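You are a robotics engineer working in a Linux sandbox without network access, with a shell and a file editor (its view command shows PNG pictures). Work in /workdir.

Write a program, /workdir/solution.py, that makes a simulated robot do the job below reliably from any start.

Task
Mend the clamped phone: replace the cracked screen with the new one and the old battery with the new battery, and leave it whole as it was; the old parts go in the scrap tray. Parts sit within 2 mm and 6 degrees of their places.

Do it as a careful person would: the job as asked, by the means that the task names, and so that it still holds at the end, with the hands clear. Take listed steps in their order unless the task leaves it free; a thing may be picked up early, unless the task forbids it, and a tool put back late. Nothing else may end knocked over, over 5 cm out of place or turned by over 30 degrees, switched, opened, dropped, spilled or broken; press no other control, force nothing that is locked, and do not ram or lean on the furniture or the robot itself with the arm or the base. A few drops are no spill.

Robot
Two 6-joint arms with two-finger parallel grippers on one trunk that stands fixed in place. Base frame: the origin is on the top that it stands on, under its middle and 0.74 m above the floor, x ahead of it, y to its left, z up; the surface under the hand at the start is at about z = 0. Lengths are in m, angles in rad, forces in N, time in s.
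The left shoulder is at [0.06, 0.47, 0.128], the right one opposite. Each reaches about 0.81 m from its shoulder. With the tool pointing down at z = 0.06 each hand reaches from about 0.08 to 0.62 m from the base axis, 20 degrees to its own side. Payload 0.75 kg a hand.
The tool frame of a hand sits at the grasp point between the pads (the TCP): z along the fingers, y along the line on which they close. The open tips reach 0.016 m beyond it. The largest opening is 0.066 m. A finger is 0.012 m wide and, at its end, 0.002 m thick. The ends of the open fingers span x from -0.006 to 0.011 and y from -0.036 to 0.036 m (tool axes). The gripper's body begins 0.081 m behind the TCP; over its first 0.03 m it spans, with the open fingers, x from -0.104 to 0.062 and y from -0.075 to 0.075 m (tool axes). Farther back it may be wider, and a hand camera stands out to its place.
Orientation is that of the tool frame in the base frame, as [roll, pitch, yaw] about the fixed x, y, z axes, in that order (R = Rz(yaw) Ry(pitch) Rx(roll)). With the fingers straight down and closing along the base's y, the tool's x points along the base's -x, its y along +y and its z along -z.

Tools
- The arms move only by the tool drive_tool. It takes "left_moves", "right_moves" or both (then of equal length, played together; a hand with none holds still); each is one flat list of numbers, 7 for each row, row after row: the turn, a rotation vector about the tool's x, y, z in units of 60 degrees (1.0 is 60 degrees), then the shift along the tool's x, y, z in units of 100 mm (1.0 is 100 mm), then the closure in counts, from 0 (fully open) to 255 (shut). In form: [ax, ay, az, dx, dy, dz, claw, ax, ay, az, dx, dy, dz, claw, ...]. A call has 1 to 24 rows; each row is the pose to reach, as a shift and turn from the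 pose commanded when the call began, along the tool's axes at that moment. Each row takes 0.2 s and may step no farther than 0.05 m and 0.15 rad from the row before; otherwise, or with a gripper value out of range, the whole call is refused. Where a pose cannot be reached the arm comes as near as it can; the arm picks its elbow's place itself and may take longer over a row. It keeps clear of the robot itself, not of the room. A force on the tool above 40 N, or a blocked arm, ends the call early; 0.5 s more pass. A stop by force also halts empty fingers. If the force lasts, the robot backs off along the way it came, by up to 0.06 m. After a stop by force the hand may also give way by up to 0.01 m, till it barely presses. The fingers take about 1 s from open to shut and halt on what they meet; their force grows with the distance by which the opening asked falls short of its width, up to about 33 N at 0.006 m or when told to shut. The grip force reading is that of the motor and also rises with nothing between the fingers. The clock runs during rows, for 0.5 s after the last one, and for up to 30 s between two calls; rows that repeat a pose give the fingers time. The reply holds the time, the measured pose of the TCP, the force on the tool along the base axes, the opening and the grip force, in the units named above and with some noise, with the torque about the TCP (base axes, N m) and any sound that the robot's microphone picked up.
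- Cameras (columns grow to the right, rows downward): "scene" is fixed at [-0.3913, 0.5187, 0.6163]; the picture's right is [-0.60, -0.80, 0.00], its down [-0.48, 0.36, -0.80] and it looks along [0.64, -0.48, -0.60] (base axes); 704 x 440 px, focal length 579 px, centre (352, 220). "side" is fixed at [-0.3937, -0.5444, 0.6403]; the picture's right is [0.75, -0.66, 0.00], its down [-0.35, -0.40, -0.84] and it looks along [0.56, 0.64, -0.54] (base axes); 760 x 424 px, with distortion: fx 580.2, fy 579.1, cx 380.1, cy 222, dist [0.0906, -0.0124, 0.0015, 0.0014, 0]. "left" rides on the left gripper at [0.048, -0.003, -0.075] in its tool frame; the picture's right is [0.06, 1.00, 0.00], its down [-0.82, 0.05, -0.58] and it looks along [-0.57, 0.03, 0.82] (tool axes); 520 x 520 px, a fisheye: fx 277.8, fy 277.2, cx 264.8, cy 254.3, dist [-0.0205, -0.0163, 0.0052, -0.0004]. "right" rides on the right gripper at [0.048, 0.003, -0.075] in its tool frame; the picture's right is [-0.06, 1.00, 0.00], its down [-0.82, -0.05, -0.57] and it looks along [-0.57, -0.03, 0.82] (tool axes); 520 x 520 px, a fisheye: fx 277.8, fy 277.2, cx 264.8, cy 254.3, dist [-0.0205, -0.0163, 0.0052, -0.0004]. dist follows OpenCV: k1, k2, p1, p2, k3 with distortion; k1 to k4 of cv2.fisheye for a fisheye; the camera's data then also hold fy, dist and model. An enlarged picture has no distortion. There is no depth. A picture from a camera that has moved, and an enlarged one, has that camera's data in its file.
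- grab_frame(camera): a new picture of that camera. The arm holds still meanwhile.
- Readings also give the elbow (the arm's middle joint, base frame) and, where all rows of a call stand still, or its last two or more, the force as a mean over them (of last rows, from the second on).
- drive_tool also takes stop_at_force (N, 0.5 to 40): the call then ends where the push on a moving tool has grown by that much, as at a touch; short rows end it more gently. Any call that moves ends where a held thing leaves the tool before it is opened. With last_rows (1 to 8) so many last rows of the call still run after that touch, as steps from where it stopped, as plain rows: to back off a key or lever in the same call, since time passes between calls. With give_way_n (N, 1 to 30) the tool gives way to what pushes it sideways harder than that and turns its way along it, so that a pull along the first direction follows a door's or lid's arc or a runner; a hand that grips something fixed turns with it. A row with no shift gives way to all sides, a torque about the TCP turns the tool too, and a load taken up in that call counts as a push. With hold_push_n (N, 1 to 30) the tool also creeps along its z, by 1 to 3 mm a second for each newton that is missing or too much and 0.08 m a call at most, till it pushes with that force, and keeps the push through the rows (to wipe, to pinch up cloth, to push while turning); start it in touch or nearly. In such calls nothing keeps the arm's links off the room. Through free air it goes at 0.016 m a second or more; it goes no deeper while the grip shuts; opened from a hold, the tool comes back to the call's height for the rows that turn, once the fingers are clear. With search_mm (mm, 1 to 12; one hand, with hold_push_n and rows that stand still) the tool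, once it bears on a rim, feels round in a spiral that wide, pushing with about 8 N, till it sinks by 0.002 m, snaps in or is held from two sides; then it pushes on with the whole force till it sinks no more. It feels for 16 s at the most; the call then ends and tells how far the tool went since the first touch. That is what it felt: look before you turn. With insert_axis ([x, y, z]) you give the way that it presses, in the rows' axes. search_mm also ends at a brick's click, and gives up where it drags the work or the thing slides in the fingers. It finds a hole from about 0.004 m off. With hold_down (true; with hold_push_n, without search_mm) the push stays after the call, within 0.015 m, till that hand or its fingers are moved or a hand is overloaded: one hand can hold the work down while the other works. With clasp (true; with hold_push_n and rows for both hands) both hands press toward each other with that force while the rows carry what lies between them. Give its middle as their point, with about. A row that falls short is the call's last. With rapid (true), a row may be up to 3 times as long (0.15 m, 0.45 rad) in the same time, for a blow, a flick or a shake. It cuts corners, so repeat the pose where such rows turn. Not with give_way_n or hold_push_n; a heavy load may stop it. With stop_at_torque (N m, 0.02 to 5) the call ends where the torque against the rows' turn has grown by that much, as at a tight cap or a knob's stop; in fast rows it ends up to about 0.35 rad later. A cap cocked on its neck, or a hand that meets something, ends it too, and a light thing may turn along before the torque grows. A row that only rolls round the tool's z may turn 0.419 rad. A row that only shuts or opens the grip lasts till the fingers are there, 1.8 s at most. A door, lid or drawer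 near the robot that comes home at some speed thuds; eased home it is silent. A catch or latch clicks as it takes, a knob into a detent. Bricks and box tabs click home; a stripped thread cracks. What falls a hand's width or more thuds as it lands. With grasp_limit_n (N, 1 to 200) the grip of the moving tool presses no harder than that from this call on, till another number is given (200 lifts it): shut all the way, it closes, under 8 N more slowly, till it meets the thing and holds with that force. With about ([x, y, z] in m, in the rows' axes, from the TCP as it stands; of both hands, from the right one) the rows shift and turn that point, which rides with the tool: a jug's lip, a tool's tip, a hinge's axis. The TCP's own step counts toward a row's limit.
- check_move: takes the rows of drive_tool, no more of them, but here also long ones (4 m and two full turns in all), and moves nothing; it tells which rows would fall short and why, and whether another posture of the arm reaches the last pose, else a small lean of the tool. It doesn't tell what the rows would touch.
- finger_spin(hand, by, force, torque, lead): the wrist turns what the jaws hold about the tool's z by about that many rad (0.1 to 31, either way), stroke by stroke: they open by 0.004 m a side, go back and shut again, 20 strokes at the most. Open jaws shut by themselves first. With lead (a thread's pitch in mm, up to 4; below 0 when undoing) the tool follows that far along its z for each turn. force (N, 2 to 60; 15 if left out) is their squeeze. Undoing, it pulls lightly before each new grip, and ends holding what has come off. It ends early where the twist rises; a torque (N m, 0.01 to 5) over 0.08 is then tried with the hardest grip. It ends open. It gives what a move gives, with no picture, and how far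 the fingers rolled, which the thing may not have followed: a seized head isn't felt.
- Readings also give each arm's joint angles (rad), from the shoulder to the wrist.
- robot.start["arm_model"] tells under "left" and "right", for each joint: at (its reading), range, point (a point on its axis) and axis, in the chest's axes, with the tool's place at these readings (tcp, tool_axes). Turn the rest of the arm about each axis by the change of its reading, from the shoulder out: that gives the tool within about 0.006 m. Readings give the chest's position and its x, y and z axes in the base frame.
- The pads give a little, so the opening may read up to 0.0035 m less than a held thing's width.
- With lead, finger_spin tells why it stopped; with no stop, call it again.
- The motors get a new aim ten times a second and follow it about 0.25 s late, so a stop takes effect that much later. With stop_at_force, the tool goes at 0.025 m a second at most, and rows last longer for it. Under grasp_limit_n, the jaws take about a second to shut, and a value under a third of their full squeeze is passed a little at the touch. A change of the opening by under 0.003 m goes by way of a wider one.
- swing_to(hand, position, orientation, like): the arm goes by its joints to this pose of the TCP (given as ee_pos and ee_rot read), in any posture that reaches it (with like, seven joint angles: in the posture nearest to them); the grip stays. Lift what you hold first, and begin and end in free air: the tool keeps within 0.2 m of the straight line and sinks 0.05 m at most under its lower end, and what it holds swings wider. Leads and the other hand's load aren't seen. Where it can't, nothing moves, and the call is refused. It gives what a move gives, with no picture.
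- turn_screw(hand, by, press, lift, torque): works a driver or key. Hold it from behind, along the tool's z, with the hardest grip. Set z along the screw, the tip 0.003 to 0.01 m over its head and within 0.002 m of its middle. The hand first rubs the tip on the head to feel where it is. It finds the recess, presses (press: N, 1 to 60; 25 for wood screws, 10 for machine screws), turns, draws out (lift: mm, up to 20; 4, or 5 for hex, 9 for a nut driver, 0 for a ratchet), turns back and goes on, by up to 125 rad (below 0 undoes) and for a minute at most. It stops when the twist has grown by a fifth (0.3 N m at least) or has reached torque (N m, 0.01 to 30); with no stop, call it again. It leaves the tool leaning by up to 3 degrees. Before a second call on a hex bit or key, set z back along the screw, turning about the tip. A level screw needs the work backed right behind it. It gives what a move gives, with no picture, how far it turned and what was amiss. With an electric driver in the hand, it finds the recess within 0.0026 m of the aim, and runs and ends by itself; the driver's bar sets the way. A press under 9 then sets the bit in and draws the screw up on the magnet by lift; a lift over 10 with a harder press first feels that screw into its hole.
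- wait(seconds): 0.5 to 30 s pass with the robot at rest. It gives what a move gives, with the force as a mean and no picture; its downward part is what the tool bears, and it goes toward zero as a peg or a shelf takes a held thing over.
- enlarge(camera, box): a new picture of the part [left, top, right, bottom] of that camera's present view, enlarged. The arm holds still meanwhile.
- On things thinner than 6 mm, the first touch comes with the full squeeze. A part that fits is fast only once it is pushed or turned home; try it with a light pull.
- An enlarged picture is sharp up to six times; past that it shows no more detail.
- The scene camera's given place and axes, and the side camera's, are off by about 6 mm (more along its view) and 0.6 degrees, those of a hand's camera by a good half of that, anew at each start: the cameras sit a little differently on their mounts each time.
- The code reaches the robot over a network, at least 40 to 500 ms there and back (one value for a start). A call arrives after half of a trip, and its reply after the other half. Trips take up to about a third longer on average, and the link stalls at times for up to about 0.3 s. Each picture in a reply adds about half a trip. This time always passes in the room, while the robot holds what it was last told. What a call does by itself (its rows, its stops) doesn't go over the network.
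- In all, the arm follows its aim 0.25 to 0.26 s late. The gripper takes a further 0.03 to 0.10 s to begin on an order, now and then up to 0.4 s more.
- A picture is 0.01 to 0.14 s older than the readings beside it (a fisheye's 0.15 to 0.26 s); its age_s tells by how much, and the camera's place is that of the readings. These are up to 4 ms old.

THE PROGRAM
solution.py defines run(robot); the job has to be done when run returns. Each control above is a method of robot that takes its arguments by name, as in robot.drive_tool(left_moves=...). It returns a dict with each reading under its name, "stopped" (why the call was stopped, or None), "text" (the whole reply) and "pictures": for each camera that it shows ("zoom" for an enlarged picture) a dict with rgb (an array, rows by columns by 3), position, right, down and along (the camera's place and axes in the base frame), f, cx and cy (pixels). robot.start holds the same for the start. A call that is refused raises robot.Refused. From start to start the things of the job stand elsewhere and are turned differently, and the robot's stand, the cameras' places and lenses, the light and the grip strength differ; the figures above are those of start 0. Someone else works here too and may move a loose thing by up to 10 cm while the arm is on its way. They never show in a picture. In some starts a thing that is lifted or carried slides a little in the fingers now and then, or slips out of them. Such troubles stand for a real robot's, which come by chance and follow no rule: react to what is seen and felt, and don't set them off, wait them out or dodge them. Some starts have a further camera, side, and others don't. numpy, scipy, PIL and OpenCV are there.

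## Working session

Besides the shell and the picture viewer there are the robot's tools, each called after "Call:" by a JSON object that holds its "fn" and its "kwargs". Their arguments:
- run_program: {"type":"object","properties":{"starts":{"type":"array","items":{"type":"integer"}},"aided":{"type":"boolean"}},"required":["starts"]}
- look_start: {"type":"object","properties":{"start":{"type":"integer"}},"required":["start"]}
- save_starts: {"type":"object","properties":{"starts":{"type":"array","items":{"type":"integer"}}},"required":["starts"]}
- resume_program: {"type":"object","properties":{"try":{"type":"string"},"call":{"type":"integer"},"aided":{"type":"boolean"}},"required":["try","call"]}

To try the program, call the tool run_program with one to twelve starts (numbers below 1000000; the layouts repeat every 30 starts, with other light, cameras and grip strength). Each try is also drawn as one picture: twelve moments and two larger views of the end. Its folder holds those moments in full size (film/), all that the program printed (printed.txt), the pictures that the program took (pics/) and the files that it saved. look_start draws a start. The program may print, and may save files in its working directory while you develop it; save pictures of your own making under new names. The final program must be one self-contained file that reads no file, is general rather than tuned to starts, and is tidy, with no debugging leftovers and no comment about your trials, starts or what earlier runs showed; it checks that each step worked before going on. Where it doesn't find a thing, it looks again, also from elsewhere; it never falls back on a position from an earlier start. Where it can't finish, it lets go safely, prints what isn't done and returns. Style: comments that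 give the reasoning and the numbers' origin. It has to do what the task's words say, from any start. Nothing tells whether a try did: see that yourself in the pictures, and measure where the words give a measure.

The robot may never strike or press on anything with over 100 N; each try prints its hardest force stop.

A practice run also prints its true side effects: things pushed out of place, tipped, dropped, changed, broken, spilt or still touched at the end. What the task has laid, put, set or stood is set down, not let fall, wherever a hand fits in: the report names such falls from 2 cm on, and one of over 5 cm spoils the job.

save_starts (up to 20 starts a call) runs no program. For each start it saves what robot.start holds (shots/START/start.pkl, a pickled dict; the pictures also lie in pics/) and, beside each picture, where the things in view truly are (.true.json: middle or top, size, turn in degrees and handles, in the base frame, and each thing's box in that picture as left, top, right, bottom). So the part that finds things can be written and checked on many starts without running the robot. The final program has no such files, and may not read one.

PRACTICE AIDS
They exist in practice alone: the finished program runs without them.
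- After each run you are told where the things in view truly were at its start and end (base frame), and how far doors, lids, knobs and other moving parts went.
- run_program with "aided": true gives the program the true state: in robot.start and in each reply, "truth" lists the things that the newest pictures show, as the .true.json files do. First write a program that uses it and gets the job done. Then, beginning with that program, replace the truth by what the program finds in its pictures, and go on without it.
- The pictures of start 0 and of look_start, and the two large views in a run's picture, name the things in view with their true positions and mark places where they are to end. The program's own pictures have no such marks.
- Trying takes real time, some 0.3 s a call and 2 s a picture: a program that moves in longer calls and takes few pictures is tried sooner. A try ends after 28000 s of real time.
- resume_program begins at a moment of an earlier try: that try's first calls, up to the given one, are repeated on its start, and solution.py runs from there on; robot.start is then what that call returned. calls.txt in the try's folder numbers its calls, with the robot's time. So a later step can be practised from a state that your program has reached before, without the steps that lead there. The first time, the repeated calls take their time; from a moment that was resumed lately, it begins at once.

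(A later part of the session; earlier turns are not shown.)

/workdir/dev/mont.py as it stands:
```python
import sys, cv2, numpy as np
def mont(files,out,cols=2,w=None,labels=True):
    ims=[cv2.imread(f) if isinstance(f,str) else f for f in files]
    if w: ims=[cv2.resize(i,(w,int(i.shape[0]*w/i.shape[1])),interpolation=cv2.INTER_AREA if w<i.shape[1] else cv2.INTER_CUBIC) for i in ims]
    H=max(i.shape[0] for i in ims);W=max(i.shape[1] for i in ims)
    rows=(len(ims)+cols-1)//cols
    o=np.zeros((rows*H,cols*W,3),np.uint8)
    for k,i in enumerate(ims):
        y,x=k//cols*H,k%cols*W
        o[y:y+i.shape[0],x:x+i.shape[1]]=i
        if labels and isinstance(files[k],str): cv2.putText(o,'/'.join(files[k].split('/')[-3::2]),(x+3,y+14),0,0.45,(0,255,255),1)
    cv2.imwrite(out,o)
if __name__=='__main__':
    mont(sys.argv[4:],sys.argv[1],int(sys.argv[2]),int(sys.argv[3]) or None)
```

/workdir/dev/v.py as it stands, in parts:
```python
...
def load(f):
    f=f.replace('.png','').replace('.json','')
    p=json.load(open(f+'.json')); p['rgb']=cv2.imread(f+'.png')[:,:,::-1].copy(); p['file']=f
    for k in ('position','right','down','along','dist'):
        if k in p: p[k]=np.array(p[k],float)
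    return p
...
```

```bash
cd /workdir; cat dev/hooks.py; cat dev/build.sh; cat dev/brief.sh; cat dev/log.sh; cat dev/v.py; cat dev/sub.py; ls dev; ls runs | tail -40
```

```text
# ======================================================================== DEV HOOKS (not in the final)
import pickle, traceback, time as _time
np.set_printoptions(precision=2, suppress=True, linewidth=190)
DEV = dict(calls=0, time=0, truth={}, pics=0, log=[], last=None)
def say(*a):
    with open('dev.txt', 'a') as f: print('[%3d %5.1f]' % (DEV['calls'], DEV['time']), *a, file=f)
    if a[0].startswith(('STOPPED', 'END')): print(DEV['calls'], *a)
def deg(e): return '%s %s' % (np.round(e[:3], 2), np.round(np.degrees(e[3:]), 1))
class Spy:
    def __init__(s, robot): s._r = robot; s.start = robot.start; s.Refused = robot.Refused
    def __getattr__(s, name):
        def call(**kw):
            r = getattr(s._r, name)(**kw); DEV['calls'] += 1; DEV['time'] = r.get('time_s', DEV['time'])
            if 'right_ee_pos' in r: DEV['last'] = r
            for t in r.get('truth', []) or []:
                if 'centre' in t: DEV['truth'][t['name']] = t
            if r.get('heard'): say('HEARD', r['heard'])
            if r.get('stopped'): say('STOPPED', r['stopped'])
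            DEV['log'].append((DEV['calls'], name, kw, {k: v for k, v in r.items() if k not in ('pictures', 'text', 'truth')}))
            return r
        return call
def draw_dev(view, thing, pose, covers):
    im = np.ascontiguousarray((255 * view.light[:, :, ::-1] ** (0.7 / 2.2) * np.where(view.clear, 1, .75)[..., None]).astype(np.uint8))
    if pose is not None:
        e = Edges(view, thing, pose, covers).seek(2)
        for a, m, w in zip(e.pixels, e.misses(pose), e.strength):
            cv2.circle(im, tuple(int(round(v * 16)) for v in a), 14, (0, 255, 0) if abs(m) < 1.2 and w > .2 else (0, 0, 255), -1, cv2.LINE_AA, 4)
    return im
SIGHTS = []
_vi, _vb = View.__init__, View.blank_fingers
def _view_init(self, picture, pose): _vi(self, picture, pose); self.key = (list(picture['position']), picture['f'], picture['cx'], float(picture['rgb'][::16, ::16].sum())); self.blank = None
def _view_blank(self, tip, opening): _vb(self, tip, opening); self.blank = (inverse(self.pose) @ tip, opening)
View.__init__, View.blank_fingers = _view_init, _view_blank
def record(kind, views, thing, expected, pose, score, covers):
    SIGHTS.append(dict(kind=kind, call=DEV['calls'], name=thing.name, poses=[v.pose.copy() for v in views], keys=[v.key for v in views], blanks=[v.blank for v in views], args=DEV.get('args'), inside=len(JOB.clamp.shapes) > len(clamp_shapes()), expected=expected, pose=pose, score=score, covers=[(c.name, c.pose.copy()) for c in covers], shapes=len(thing.shapes), truth=DEV['truth'].get(thing.name)))
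    if OPT.get('draw', 1) and (score < OPT.get('draw_below', 2)):
        cv2.imwrite('o%04d_%s.jpg' % (DEV['calls'], thing.name.replace(' ', '_')), np.hstack([draw_dev(v, thing, pose, covers) for v in views]))
_follow = follow
def follow(views, thing, expected, spread, covers=()):
    DEV['args'] = spread
    pose, score = _follow(views, thing, expected, spread, covers)
    say('   follow %-14s %.2f' % (thing.name, score), 'moved', deg(offset(pose, expected)), ('in clamp ' + deg(offset(pose, JOB.clamp.pose))) if thing is not JOB.clamp and JOB.clamp.pose is not None else '')
    record('follow', views, thing, expected, pose, score, covers)
    return pose, score
_search = search
def search(view, thing, place, radius, covers=()):
    DEV['args'] = (place, radius)
    pose, score = _search(view, thing, place, radius, covers)
    say('   search %-14s %.2f' % (thing.name, score), None if pose is None else (pose[:3, 3].round(1), round(np.degrees(heading(pose)), 1), round(np.degrees(tilt(pose)), 1)), DEV['truth'].get(thing.name, {}).get('centre'))
    record('search', [view], thing, None, pose, score, covers)
    return pose, score
def wrap(cls, name, after):
    old = getattr(cls, name)
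    def new(self, *a, **kw):
        c = DEV['calls']; out = old(self, *a, **kw); after(self, DEV['calls'] - c, out, *a, **kw); return out
    setattr(cls, name, new)
def force(h): return DEV['last'][h.side + '_contact_force']
wrap(Hand, 'settle', lambda h, n, out, goal, *a: n and say('  settle', h.side, n, deg(offset(h.tip, goal))))
wrap(Hand, 'touch_down', lambda h, n, out, goal, *a: say('  touch', h.side, n, deg(offset(h.tip, goal))))
wrap(Hand, 'glide', lambda h, n, out, goal, *a, **k: say('  glide', h.side, goal[:3, 3].round(0), 'j6 %.2f' % h.joints[5], deg(offset(h.tip, goal))))
wrap(Hand, 'push', lambda h, n, out, f: say('  push', f, 'tip', deg(offset(h.tip, JOB.clamp.pose))[:24], force(h), h.opening))
wrap(Hand, 'open_to', lambda h, n, out, w: say('  open', h.side, w, '->', round(h.opening, 1), DEV['last'][h.side + '_grasp_force']))
wrap(Hand, 'find_fingers', lambda h, n, out: say('  fingers', h.side, out, h.mount[:3, 3].round(1)))
wrap(Job, 'choose_grasp', lambda j, n, out, part, *a: say(' grasp', part.name, out[0].side, 'along %.0f way %.0f' % (out[1][1, 3], out[1][1, 0])))
wrap(Job, 'sight', lambda j, n, out, hand, thing, *a: thing is hand.part and say('   hold', deg(offset(hand.hold, facing(inverse(grasp_on(0, 1)), hand.hold)))))
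wrap(Job, 'off_seat', lambda j, n, out, part: say('   off_seat %.2f' % out))
def things(job): return [job.clamp, job.tray] + job.parts
def state(job):
    return dict(calls=DEV['calls'], start={k: v for k, v in job.right.robot.start.items()}, things={t.name: {k: v for k, v in t.__dict__.items() if k in ('pose', 'top', 'lost', 'seated')} for t in things(job)}, inside=len(job.clamp.shapes) > len(clamp_shapes()),
                job={k: v for k, v in job.__dict__.items() if isinstance(v, (dict, int, float, str, set))},
                hands={h.side: dict({k: v for k, v in h.__dict__.items() if k not in ('robot', 'chain', 'part')}, part=h.part and h.part.name) for h in job.hands})
def restore(spy, file):
    S = pickle.load(open(file, 'rb')); now = spy.start; spy.start = S['start']; job = Job(spy); DEV['calls'] = S['calls']; DEV['last'] = now
    named = {t.name: t for t in things(job)}
    for n, d in S['things'].items(): named[n].lost = d['pose'] is None; named[n].__dict__.update(d)
    if S['inside']: job.clamp.shapes = clamp_shapes() + inside_shapes()
    job.__dict__.update(S['job'])
    for h in job.hands:
        d = S['hands'][h.side]; h.__dict__.update(d); h.part = named.get(d['part'])
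    return job
_steps = Job.steps
def steps(self):
    out = []
    for k, (name, step) in enumerate(_steps(self)):
        if k < OPT.get('first', 0) or k > OPT.get('last', 99): continue
        def go(k=k, name=name, step=step):
            say('==== STEP', k, name); pickle.dump(state(self), open('state%d_%d.pkl' % (k, DEV['calls']), 'wb'))
            try: step()
            except Trouble as t: say('!!!! TROUBLE', t); raise
            say('   errors', [(h.errors * 1e3).round(0) for h in self.hands], 'shortfall', [(h.shortfall[1:] * 1e3).round(1).tolist() for h in self.hands])
        out.append((name, go))
    return out
Job.steps = steps
_run, _Job = run, Job
def run(robot):
    global JOB, Job
    spy = Spy(robot); t0 = _time.process_time()
    JOB = restore(spy, OPT['state']) if OPT.get('state') else _Job(spy)
    Job = lambda robot: JOB
    try: (OPT.get('main') or _run)(spy)
    except Exception as e: print('CRASH', repr(e), [f.name for f in traceback.extract_tb(e.__traceback__)][2:]); say('CRASH', traceback.format_exc())
    finally:
        pickle.dump(dict(log=DEV['log'], sights=SIGHTS), open('log.pkl', 'wb')); pickle.dump(state(JOB), open('state99_%d.pkl' % DEV['calls'], 'wb'))
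        say('END cpu %.0f' % (_time.process_time() - t0))
#!/bin/sh
# build.sh            -> the final solution.py
# build.sh 'OPT dict' [extra.py] -> solution.py with dev hooks
cd /workdir; cat src/*.py > solution.py
if [ -n "$1" ]; then cat dev/hooks.py >> solution.py; echo "OPT = dict($1)" >> solution.py; [ -n "$2" ] && cat "$2" >> solution.py; fi
python3 -c "compile(open('solution.py').read(),'solution.py','exec')"
#!/bin/sh
# brief.sh RUN : per start, the sounds, troubles, holds, seats
for d in /workdir/runs/$1*; do echo "== $(basename $d)"; grep -h 'HEARD\|TROUBLE\|off_seat\|STEP\|CRASH' $d/dev.txt | sed 's/^\[ *\([0-9]*\) *[0-9.]*\] */\1:/; s/==== STEP \([0-9]\).*/\n S\1/; s/HEARD //; s/off_seat /o/; s/!!!! TROUBLE/!!/' | tr '\n' ' ' | sed 's/[0-9]*:  S/ | S/g'; echo; done
#!/bin/sh
# log.sh RUN [from-call] [to-call]
f=$(ls -d /workdir/runs/$1*/dev.txt | head -1)
grep '^\[' $f | sed 's/np.float64//g; s/array//g; s/  */ /g; s/\[ /[/g; s/ \]/]/g; s/\.\([] ]\)/\1/g' | awk -v a=${2:-0} -v b=${3:-99999} '{c=substr($1,2)+0; if (c>=a && c<=b) print}'
import sys,glob,json,pickle,time; sys.path.insert(0,'/workdir/dev')
from mont import mont
from plot import panel,save
for f in sorted(glob.glob('/workdir/src/*.py')): exec(compile(open(f).read(),f,'exec'))
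np.set_printoptions(precision=2,suppress=True,linewidth=170)
def load(f):
    f=f.replace('.png','').replace('.json','')
    p=json.load(open(f+'.json')); p['rgb']=cv2.imread(f+'.png')[:,:,::-1].copy(); p['file']=f
    for k in ('position','right','down','along','dist'):
        if k in p: p[k]=np.array(p[k],float)
    return p
def draw(view,items,scale=1,gamma=0.7):
    im=cv2.resize((255*(view.light[:,:,::-1])**(gamma/2.2)*np.where(view.clear,1,.75)[...,None]).astype(np.uint8),None,fx=scale,fy=scale,interpolation=cv2.INTER_CUBIC)
    for thing,pose,*cov in items:
        e=Edges(view,thing,pose,cov[0] if cov else ()).seek(2)
        for a,m,w in zip(e.pixels,e.misses(pose),e.strength):
            cv2.circle(im,tuple(int(round(v*16)) for v in (a+.5)*scale-.5),14,(0,255,0) if abs(m)<1.2 and w>.2 else (0,0,255),-1,cv2.LINE_AA,4)
    return im
def truth(s):
    seen={}
    for f in glob.glob('/workdir/shots/%d/pics/*.true.json'%(s%30)):
        for t in json.load(open(f))['things']:
            if 'centre' in t: seen[t['name']+('' if t['name']!='parts board' else str(t['size'][0]))]=t
    return seen
def all_things(inside=True):
    ts=[Thing("clamp",clamp_shapes()+(inside_shapes() if inside else []),(40,98),0,symmetric=True),tray(),screen("cracked screen",False),screen("new screen",True),battery("old battery",DARK),battery("new battery",BLUE),coil(),bracket()]
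    return {t.name:t for t in ts}
_index={}
def sights(run):
    run=glob.glob('/workdir/runs/'+run+'*')[0]
    L=pickle.load(open(run+'/log.pkl','rb'))['sights']
    _index[run]=[(f,json.load(open(f))) for f in sorted(glob.glob(run+'/pics/*.json')) if 'true' not in f]
    for s in L: s['run']=run
    return L
def replay(s):
    """views, thing, covers of a recorded sighting"""
    views=[]
    for pose,key,blank in zip(s['poses'],s['keys'],s['blanks']):
        c=[f for f,j in _index[s['run']] if np.allclose(j['position'],key[0],atol=2e-4) and abs(j['f']-key[1])<.2]
        ps=[load(f) for f in c]; p=min(ps,key=lambda p:abs(float(p['rgb'][::16,::16].sum())-key[3]))
        v=View(p,pose); v.file=p['file']
        if blank: v.blank_fingers(pose@blank[0],blank[1])
        views.append(v)
    T=all_things(s['inside']); covers=[]
    for n,p in s['covers']: T[n].pose=p; covers.append(T[n])
    return views,T[s['name']],covers
def deg(e): return '%s %s' % (np.round(e[:3], 2), np.round(np.degrees(e[3:]), 1))
def sub(p,pairs):
    p='/workdir/'+p; s=open(p).read()
    for a,b in pairs:
        assert s.count(a)==1,(p,a,s.count(a))
        s=s.replace(a,b)
    open(p,'w').write(s)
def between(p,a,b,new):
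    p='/workdir/'+p; s=open(p).read()
    i=s.index(a); j=s.index(b,i+1) if b else len(s)
    open(p,'w').write(s[:i]+new+s[j:])
a1.pkl
a1.py
a2.py
a3.py
a4.py
a5.py
brief.sh
build.sh
c1.py
c2.py
c3.py
c4.py
c5.py
c6.py
c7.py
c8.py
c9.py
calls.py
dv.py
e1.py
e10.py
e11.py
e12.py
e13.py
e2.py
e3.py
e4.py
e5.py
e6.py
e7.py
e8.py
e9.py
hooks.py
kin.py
kin_in.py
l1.py
l2.py
l3.py
l4.py
lib0.py
log.sh
m1.png
m2.png
m3.png
mont.py
n1.py
n2.py
n3.py
p.png
plot.py
src_026
src_028
sub.py
t1.py
t2.py
t3.py
t4.py
t5.py
t6.py
v.py
v12.pkl
v16.pkl
vall.pkl
vis0.py
x1.py
x2.py
021_start0
021_start4
022_start0
022_start4
023_start4
024_start4
025_start0
025_start4
026_start0
027_start0
028_start1
028_start2
028_start3
028_start4
028_start5
028_start6
029_start10
029_start11
029_start12
029_start13
029_start14
029_start15
029_start16
029_start17
029_start18
029_start7
029_start8
029_start9
030_start19
030_start20
030_start21
030_start22
030_start23
030_start24
030_start25
030_start26
030_start27
030_start28
030_start29
030_start30
```

```bash
cd /workdir; ls runs/029_start11 | head -60; ls runs/029_start11/film; python3 - <<'E'
import json,glob
for s in (14,27,7):
    seen={}
    for f in glob.glob('shots/%d/pics/*.true.json'%s):
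        for t in json.load(open(f))['things']:
            if 'centre' in t or 'top' in t: seen[t['name']+str(t.get('size'))]=t
    print(s)
    for k,t in seen.items(): print('  ',{a:b for a,b in t.items() if a!='box'})
E
```

```text
calls.txt
dev.txt
film
film.png
log.pkl
o0032_clamp.jpg
o0073_coil_plate.jpg
o0228_bracket.jpg
o0237_bracket.jpg
o0293_coil_plate.jpg
o0318_coil_plate.jpg
o0324_coil_plate.jpg
o0327_coil_plate.jpg
o0331_coil_plate.jpg
o0341_coil_plate.jpg
o0346_coil_plate.jpg
o0351_coil_plate.jpg
o0360_coil_plate.jpg
o0372_coil_plate.jpg
o0384_coil_plate.jpg
o0396_coil_plate.jpg
o0412_coil_plate.jpg
o0425_coil_plate.jpg
o0445_coil_plate.jpg
pics
printed.txt
solution.py
state0_0.pkl
state1_15.pkl
state2_43.pkl
state3_48.pkl
state4_83.pkl
state5_117.pkl
state6_159.pkl
state7_208.pkl
state8_258.pkl
state8_280.pkl
state8_314.pkl
state8_357.pkl
state8_409.pkl
state8_422.pkl
state8_434.pkl
state8_442.pkl
state99_458.pkl
00_0s.png
01_30s.png
02_55s.png
03_94s.png
04_123s.png
05_156s.png
06_196s.png
07_244s.png
08_306s.png
09_426s.png
10_529s.png
11_636s.png
14
   {'name': 'new battery', 'centre': [0.28, 0.205, 0.014], 'size': [0.085, 0.034, 0.004], 'yaw': -74.0, 'tilt': 0, 'foot_top_z': [0.012, 0.016]}
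   {'name': 'new screen', 'centre': [0.226, -0.024, 0.007], 'size': [0.132, 0.06, 0.005], 'yaw': 76.0, 'tilt': 6, 'foot_top_z': [0.0, 0.014]}
   {'name': 'cracked screen', 'centre': [0.293, -0.04, 0.027], 'size': [0.132, 0.06, 0.005], 'yaw': -90.0, 'tilt': 0, 'foot_top_z': [0.024, 0.03]}
   {'name': 'scrap', 'top': [0.318, -0.285, 0.004], 'size': [0.174, 0.144], 'yaw': -90.0}
   {'name': 'parts board', 'centre': [0.239, 0.195, 0.006], 'size': [0.17, 0.17, 0.012], 'yaw': -74.0, 'tilt': 0, 'foot_top_z': [0.0, 0.012]}
   {'name': 'parts board', 'centre': [0.433, -0.04, 0.006], 'size': [0.25, 0.1, 0.012], 'yaw': -90.0, 'tilt': 0, 'foot_top_z': [0.0, 0.012]}
   {'name': 'scrap tray', 'centre': [0.318, -0.285, 0.012], 'size': [0.18, 0.15, 0.024], 'yaw': -90.0, 'tilt': 0, 'foot_top_z': [0.0, 0.024]}
   {'name': 'leaflet', 'centre': [0.612, -0.115, 0.133], 'size': [0.42, 0.193, 0.265], 'yaw': -93.0, 'tilt': 0, 'foot_top_z': [0.0, 0.265]}
   {'name': 'earpiece', 'centre': [0.325, 0.47, 0.007], 'size': [0.006, 0.014, 0.004], 'yaw': -90.0, 'tilt': 0, 'foot_top_z': [0.005, 0.009]}
   {'name': 'key mat', 'centre': [0.261, 0.475, 0.015], 'size': [0.043, 0.037, 0.007], 'yaw': -90.0, 'tilt': 0, 'foot_top_z': [0.012, 0.019]}
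   {'name': 'front shell', 'centre': [0.386, 0.515, 0.011], 'size': [0.112, 0.047, 0.011], 'yaw': -90.0, 'tilt': 0, 'foot_top_z': [0.005, 0.016]}
   {'name': 'parts board', 'centre': [0.323, 0.515, 0.006], 'size': [0.17, 0.19, 0.012], 'yaw': -90.0, 'tilt': 0, 'foot_top_z': [0.0, 0.012]}
27
   {'name': 'new battery', 'centre': [0.188, 0.256, 0.014], 'size': [0.085, 0.034, 0.004], 'yaw': -82.0, 'tilt': 0, 'foot_top_z': [0.012, 0.016]}
   {'name': 'new screen', 'centre': [0.131, -0.009, 0.006], 'size': [0.132, 0.06, 0.005], 'yaw': -82.0, 'tilt': 7, 'foot_top_z': [0.0, 0.013]}
   {'name': 'cracked screen', 'centre': [0.193, 0.06, 0.027], 'size': [0.132, 0.06, 0.005], 'yaw': -90.0, 'tilt': 0, 'foot_top_z': [0.024, 0.03]}
   {'name': 'scrap', 'top': [0.218, -0.185, 0.004], 'size': [0.174, 0.144], 'yaw': -90.0}
   {'name': 'parts board', 'centre': [0.333, 0.06, 0.006], 'size': [0.25, 0.1, 0.012], 'yaw': -90.0, 'tilt': 0, 'foot_top_z': [0.0, 0.012]}
   {'name': 'leaflet', 'centre': [0.522, 0.117, 0.133], 'size': [0.42, 0.193, 0.265], 'yaw': -89.0, 'tilt': 0, 'foot_top_z': [0.0, 0.265]}
   {'name': 'scrap tray', 'centre': [0.218, -0.185, 0.012], 'size': [0.18, 0.15, 0.024], 'yaw': -90.0, 'tilt': 0, 'foot_top_z': [0.0, 0.024]}
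   {'name': 'parts board', 'centre': [0.147, 0.252, 0.006], 'size': [0.17, 0.17, 0.012], 'yaw': -82.0, 'tilt': 0, 'foot_top_z': [0.0, 0.012]}
   {'name': 'earpiece', 'centre': [0.225, 0.57, 0.007], 'size': [0.006, 0.014, 0.004], 'yaw': -90.0, 'tilt': 0, 'foot_top_z': [0.005, 0.009]}
   {'name': 'front shell', 'centre': [0.286, 0.615, 0.011], 'size': [0.112, 0.047, 0.011], 'yaw': -90.0, 'tilt': 0, 'foot_top_z': [0.005, 0.016]}
   {'name': 'key mat', 'centre': [0.161, 0.575, 0.015], 'size': [0.043, 0.037, 0.007], 'yaw': -90.0, 'tilt': 0, 'foot_top_z': [0.012, 0.019]}
7
   {'name': 'new battery', 'centre': [0.227, 0.228, 0.014], 'size': [0.085, 0.034, 0.004], 'yaw': -126.0, 'tilt': 0, 'foot_top_z': [0.012, 0.016]}
   {'name': 'new screen', 'centre': [0.392, 0.195, 0.005], 'size': [0.132, 0.06, 0.005], 'yaw': 96.0, 'tilt': 2, 'foot_top_z': [0.0, 0.011]}
   {'name': 'cracked screen', 'centre': [0.243, 0.01, 0.027], 'size': [0.132, 0.06, 0.005], 'yaw': -90.0, 'tilt': 0, 'foot_top_z': [0.024, 0.03]}
   {'name': 'scrap', 'top': [0.268, -0.235, 0.004], 'size': [0.174, 0.144], 'yaw': -90.0}
   {'name': 'parts board', 'centre': [0.381, 0.011, 0.006], 'size': [0.25, 0.1, 0.012], 'yaw': -89.0, 'tilt': 0, 'foot_top_z': [0.0, 0.012]}
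   {'name': 'leaflet', 'centre': [0.565, -0.014, 0.133], 'size': [0.42, 0.193, 0.265], 'yaw': -93.0, 'tilt': 0, 'foot_top_z': [0.0, 0.265]}
   {'name': 'scrap tray', 'centre': [0.268, -0.235, 0.012], 'size': [0.18, 0.15, 0.024], 'yaw': -90.0, 'tilt': 0, 'foot_top_z': [0.0, 0.024]}
   {'name': 'parts board', 'centre': [0.194, 0.254, 0.006], 'size': [0.17, 0.17, 0.012], 'yaw': -126.0, 'tilt': 0, 'foot_top_z': [0.0, 0.012]}
   {'name': 'earpiece', 'centre': [0.275, 0.52, 0.007], 'size': [0.006, 0.014, 0.004], 'yaw': -90.0, 'tilt': 0, 'foot_top_z': [0.005, 0.009]}
   {'name': 'key mat', 'centre': [0.211, 0.525, 0.015], 'size': [0.043, 0.037, 0.007], 'yaw': -90.0, 'tilt': 0, 'foot_top_z': [0.012, 0.019]}
```

```bash
cd /workdir; python3 dev/mont.py dev/m1.png 2 760 shots/14/pics/000_scene.png shots/27/pics/000_scene.png shots/14/pics/000_left.png shots/27/pics/000_right.png; ls shots/14/pics
```

```text
000_left.json
000_left.png
000_left.true.json
000_right.json
000_right.png
000_right.true.json
000_scene.json
000_scene.png
000_scene.true.json
000_side.json
000_side.png
000_side.true.json
```

View /workdir/dev/m1.png

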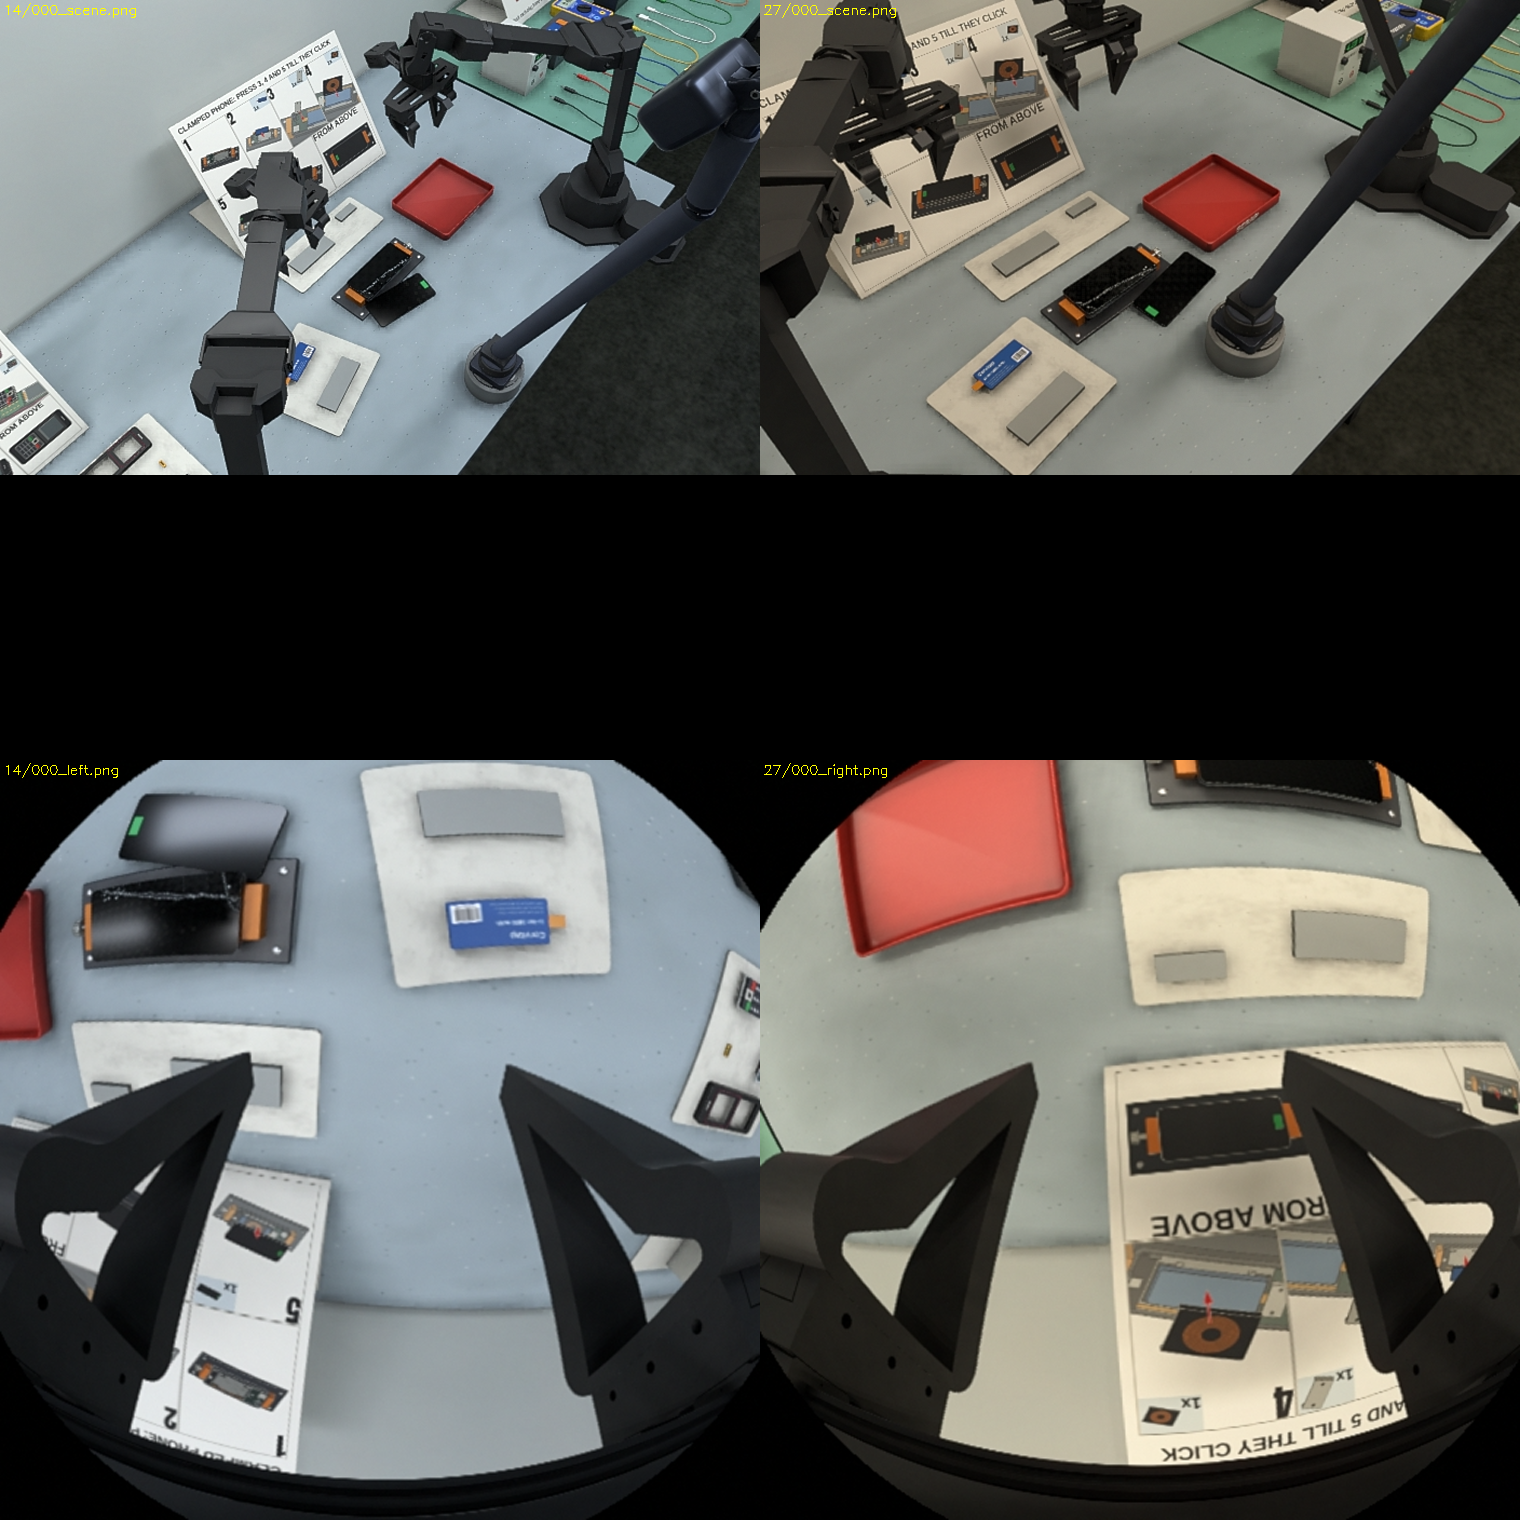

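```bash
cd /workdir; cat runs/02[89]*/dev.txt runs/030*/dev.txt | grep -o 'HEARD.*\|STOPPED.*' | sed 's/[0-9.]\+/N/g' | sort | uniq -c; grep -h 'TROUBLE' runs/02[89]*/dev.txt runs/030*/dev.txt | sed 's/.*TROUBLE//; s/[0-9.]\+/N/g' | sort | uniq -c; grep -c . runs/030_start27/dev.txt; dev/log.sh 030_start27 15 120 | grep -v 'glide\|errors' | cut -c1-170 | head -50; cat dev/calls.py
```

```text
     91 HEARD pop
     83 HEARD snap
      5 STOPPED stopped in row N (left hand): the force on the tool passed its limit at N N (the readings are from after the stop); the commanded pose is now the measured one
      4 STOPPED stopped in row N (left hand): the held thing left the tool; the commanded pose is now the measured one
      3 STOPPED stopped in row N (right hand): the held thing left the tool; the commanded pose is now the measured one
      5  stopped in row N (left hand): the force on the tool passed its limit at N N (the readings are from after the stop); the commanded pose is now the measured one
      8  the bench has no room for the bracket
      1  the bracket is not where it was
      3  the coil plate has left the fingers
      2  the coil plate is not where it was
      3  the cracked screen has left the fingers
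      7  the cracked screen is not where it was
      5  the fingers closed to N mm on the new battery
      1  the fingertips are N mm down the sides of the coil plate
      1  the fingertips are N mm down the sides of the new battery
      1  the fingertips are N mm down the sides of the new screen
      1  the new battery has left the fingers
      4  the new battery sits N mm off its place
      3  the new screen is not where it was
      1  the new screen sits N mm off its place
164
[15 31.6] search clamp 0.87 (([196.3, 47.4, -4.5]), (3.5), (2.1)) None
[15 31.6] ==== STEP 1 scrap the cracked screen
[17 35.6] search scrap tray 0.99 (([217.4, -179 , 24]), (179.6), (0.2)) [0.218, -0.185, 0.012]
[17 35.6] grasp cracked screen right along 0 way -1
[21 48.1] open right 65.6 -> 65.9 0.1
[23 48.1] follow clamp 0.89 moved [1.03 -0.68 -0.86] [0 0.3 -0.2] 
[23 48.1] grasp cracked screen right along 0 way -1
[26 51.3] follow clamp 0.86 moved [0.11 0.14 -0.23] [-0.1 -0 -0] 
[28 55.2] settle right 2 [-0.27 0.68 -0.46] [0.1 0 0]
[29 55.2] follow clamp 0.88 moved [0.24 0.2 0.24] [0 -0 -0] 
[31 59.0] touch right 2 [-1.17 0.71 -0.02] [-0 -0.3 0]
[32 59.0] follow clamp 0.86 moved [-0.06 0.02 0.01] [0.1 0 0] 
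[33 60.5] open right 0 -> 58.5 32.4
[34 63.4] HEARD pop
[35 63.4] follow clamp 0.92 moved [-0.23 -0.15 0.04] [0 -0 -0.1] 
[35 63.4] follow cracked screen 0.90 moved [0.41 -0.2 0.03] [0.7 0.5 0] in clamp [0.45 0.01 47.74] [0.5 0.6 0.2]
[35 63.4] hold [0.34 -1.38 4.22] [0.5 0.6 0.2]
[36 65.8] STOPPED stopped in row 7 (right hand): the held thing left the tool; the commanded pose is now the measured one
[37 66.6] !!!! TROUBLE the cracked screen has left the fingers
[39 69.4] open right 66.0 -> 66.2 0.1
[41 71.3] open left 66.0 -> 66.1 0.0
[41 71.3] ==== STEP 1 scrap the cracked screen
[45 79.8] follow clamp 0.20 moved [1.22 1.92 1.45] [0.1 0.1 0.1] 
[45 79.8] search cracked screen 0.66 (([201.5, -27.3, 14.7]), (178.8), (2.1)) [0.19, -0.022, 0.024]
[45 79.8] search cracked screen 0.67 (([201.4, -26.3, 16.3]), (178.1), (4.1)) [0.19, -0.022, 0.024]
[45 79.8] grasp cracked screen right along 0 way 1
[49 92.7] open right 65.6 -> 66.2 0.0
[51 92.7] follow clamp 0.20 moved [2.43 1.41 1.68] [0.1 -0.2 -0.1] 
[51 92.7] follow cracked screen 0.47 moved [0.38 -0.61 4.45] [-1.6 -0.2 1.4] in clamp [9 -88.7 20.74] [5.4 1.5 179.7]
[51 92.7] !!!! TROUBLE the cracked screen is not where it was
[53 95.5] open right 66.0 -> 66.2 0.1
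[55 97.5] open left 66.0 -> 66.1 0.1
[55 97.5] ==== STEP 1 scrap the cracked screen
[59 106.0] follow clamp 0.20 moved [1.53 1.98 1.51] [0.1 0 0] 
[59 106.0] search cracked screen 0.67 (([201.5, -26.2, 16.5]), (178.1), (3.7)) [0.19, -0.022, 0.024]
[59 106.0] search cracked screen 0.64 (([202.4, -0.9, 12.9]), (178.6), (3.1)) [0.19, -0.022, 0.024]
[59 106.0] grasp cracked screen right along 0 way 1
[63 118.0] open right 65.6 -> 66.2 0.1
[65 118.0] follow clamp 0.20 moved [2.48 1.22 1.49] [0.1 -0.2 -0.2] 
[65 118.0] follow cracked screen 0.47 moved [0.61 -0.45 3.59] [-0.7 -0.5 1.4] in clamp [8.78 -88.76 20.08] [4.2 3.6 179.8]
[65 118.0] !!!! TROUBLE the cracked screen is not where it was
[67 121.0] open right 66.0 -> 66.2 0.1
[69 122.9] open left 66.0 -> 66.1 0.0
[69 122.9] ==== STEP 1 scrap the cracked screen
[73 131.4] follow clamp 0.20 moved [1.29 2.34 1.33] [0.1 0 0.1] 
[73 131.4] search cracked screen 0.68 (([201 , -25.5, 17.5]), (178.1), (3.9)) [0.19, -0.022, 0.024]
[73 131.4] search cracked screen 0.69 (([201 , -24.8, 18.9]), (177.7), (5.8)) [0.19, -0.022, 0.024]
[73 131.4] grasp cracked screen right along 0 way 1
[77 143.5] open right 65.6 -> 66.2 0.0
[79 143.5] follow clamp 0.20 moved [2.28 1.21 1.27] [0.1 -0.2 -0.2] 
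import sys,glob,pickle,numpy as np
np.set_printoptions(precision=1,suppress=True,linewidth=200)
L=pickle.load(open(glob.glob('/workdir/runs/'+sys.argv[1]+'*/log.pkl')[0],'rb'))['log']
side=sys.argv[4] if len(sys.argv)>4 else 'right'
for c,name,kw,r in L:
    if int(sys.argv[2])<=c<=int(sys.argv[3]) and side+'_ee_pos' in r:
        print(c,name,'t',r['time_s'],1000*np.array(r[side+'_ee_pos']),np.degrees(r[side+'_ee_rot']),'F',r[side+'_contact_force'],'T',r[side+'_wrist_torque'],'open',r[side+'_opening'],r[side+'_grasp_force'],r.get('heard',''),r.get('stopped') or '')
```

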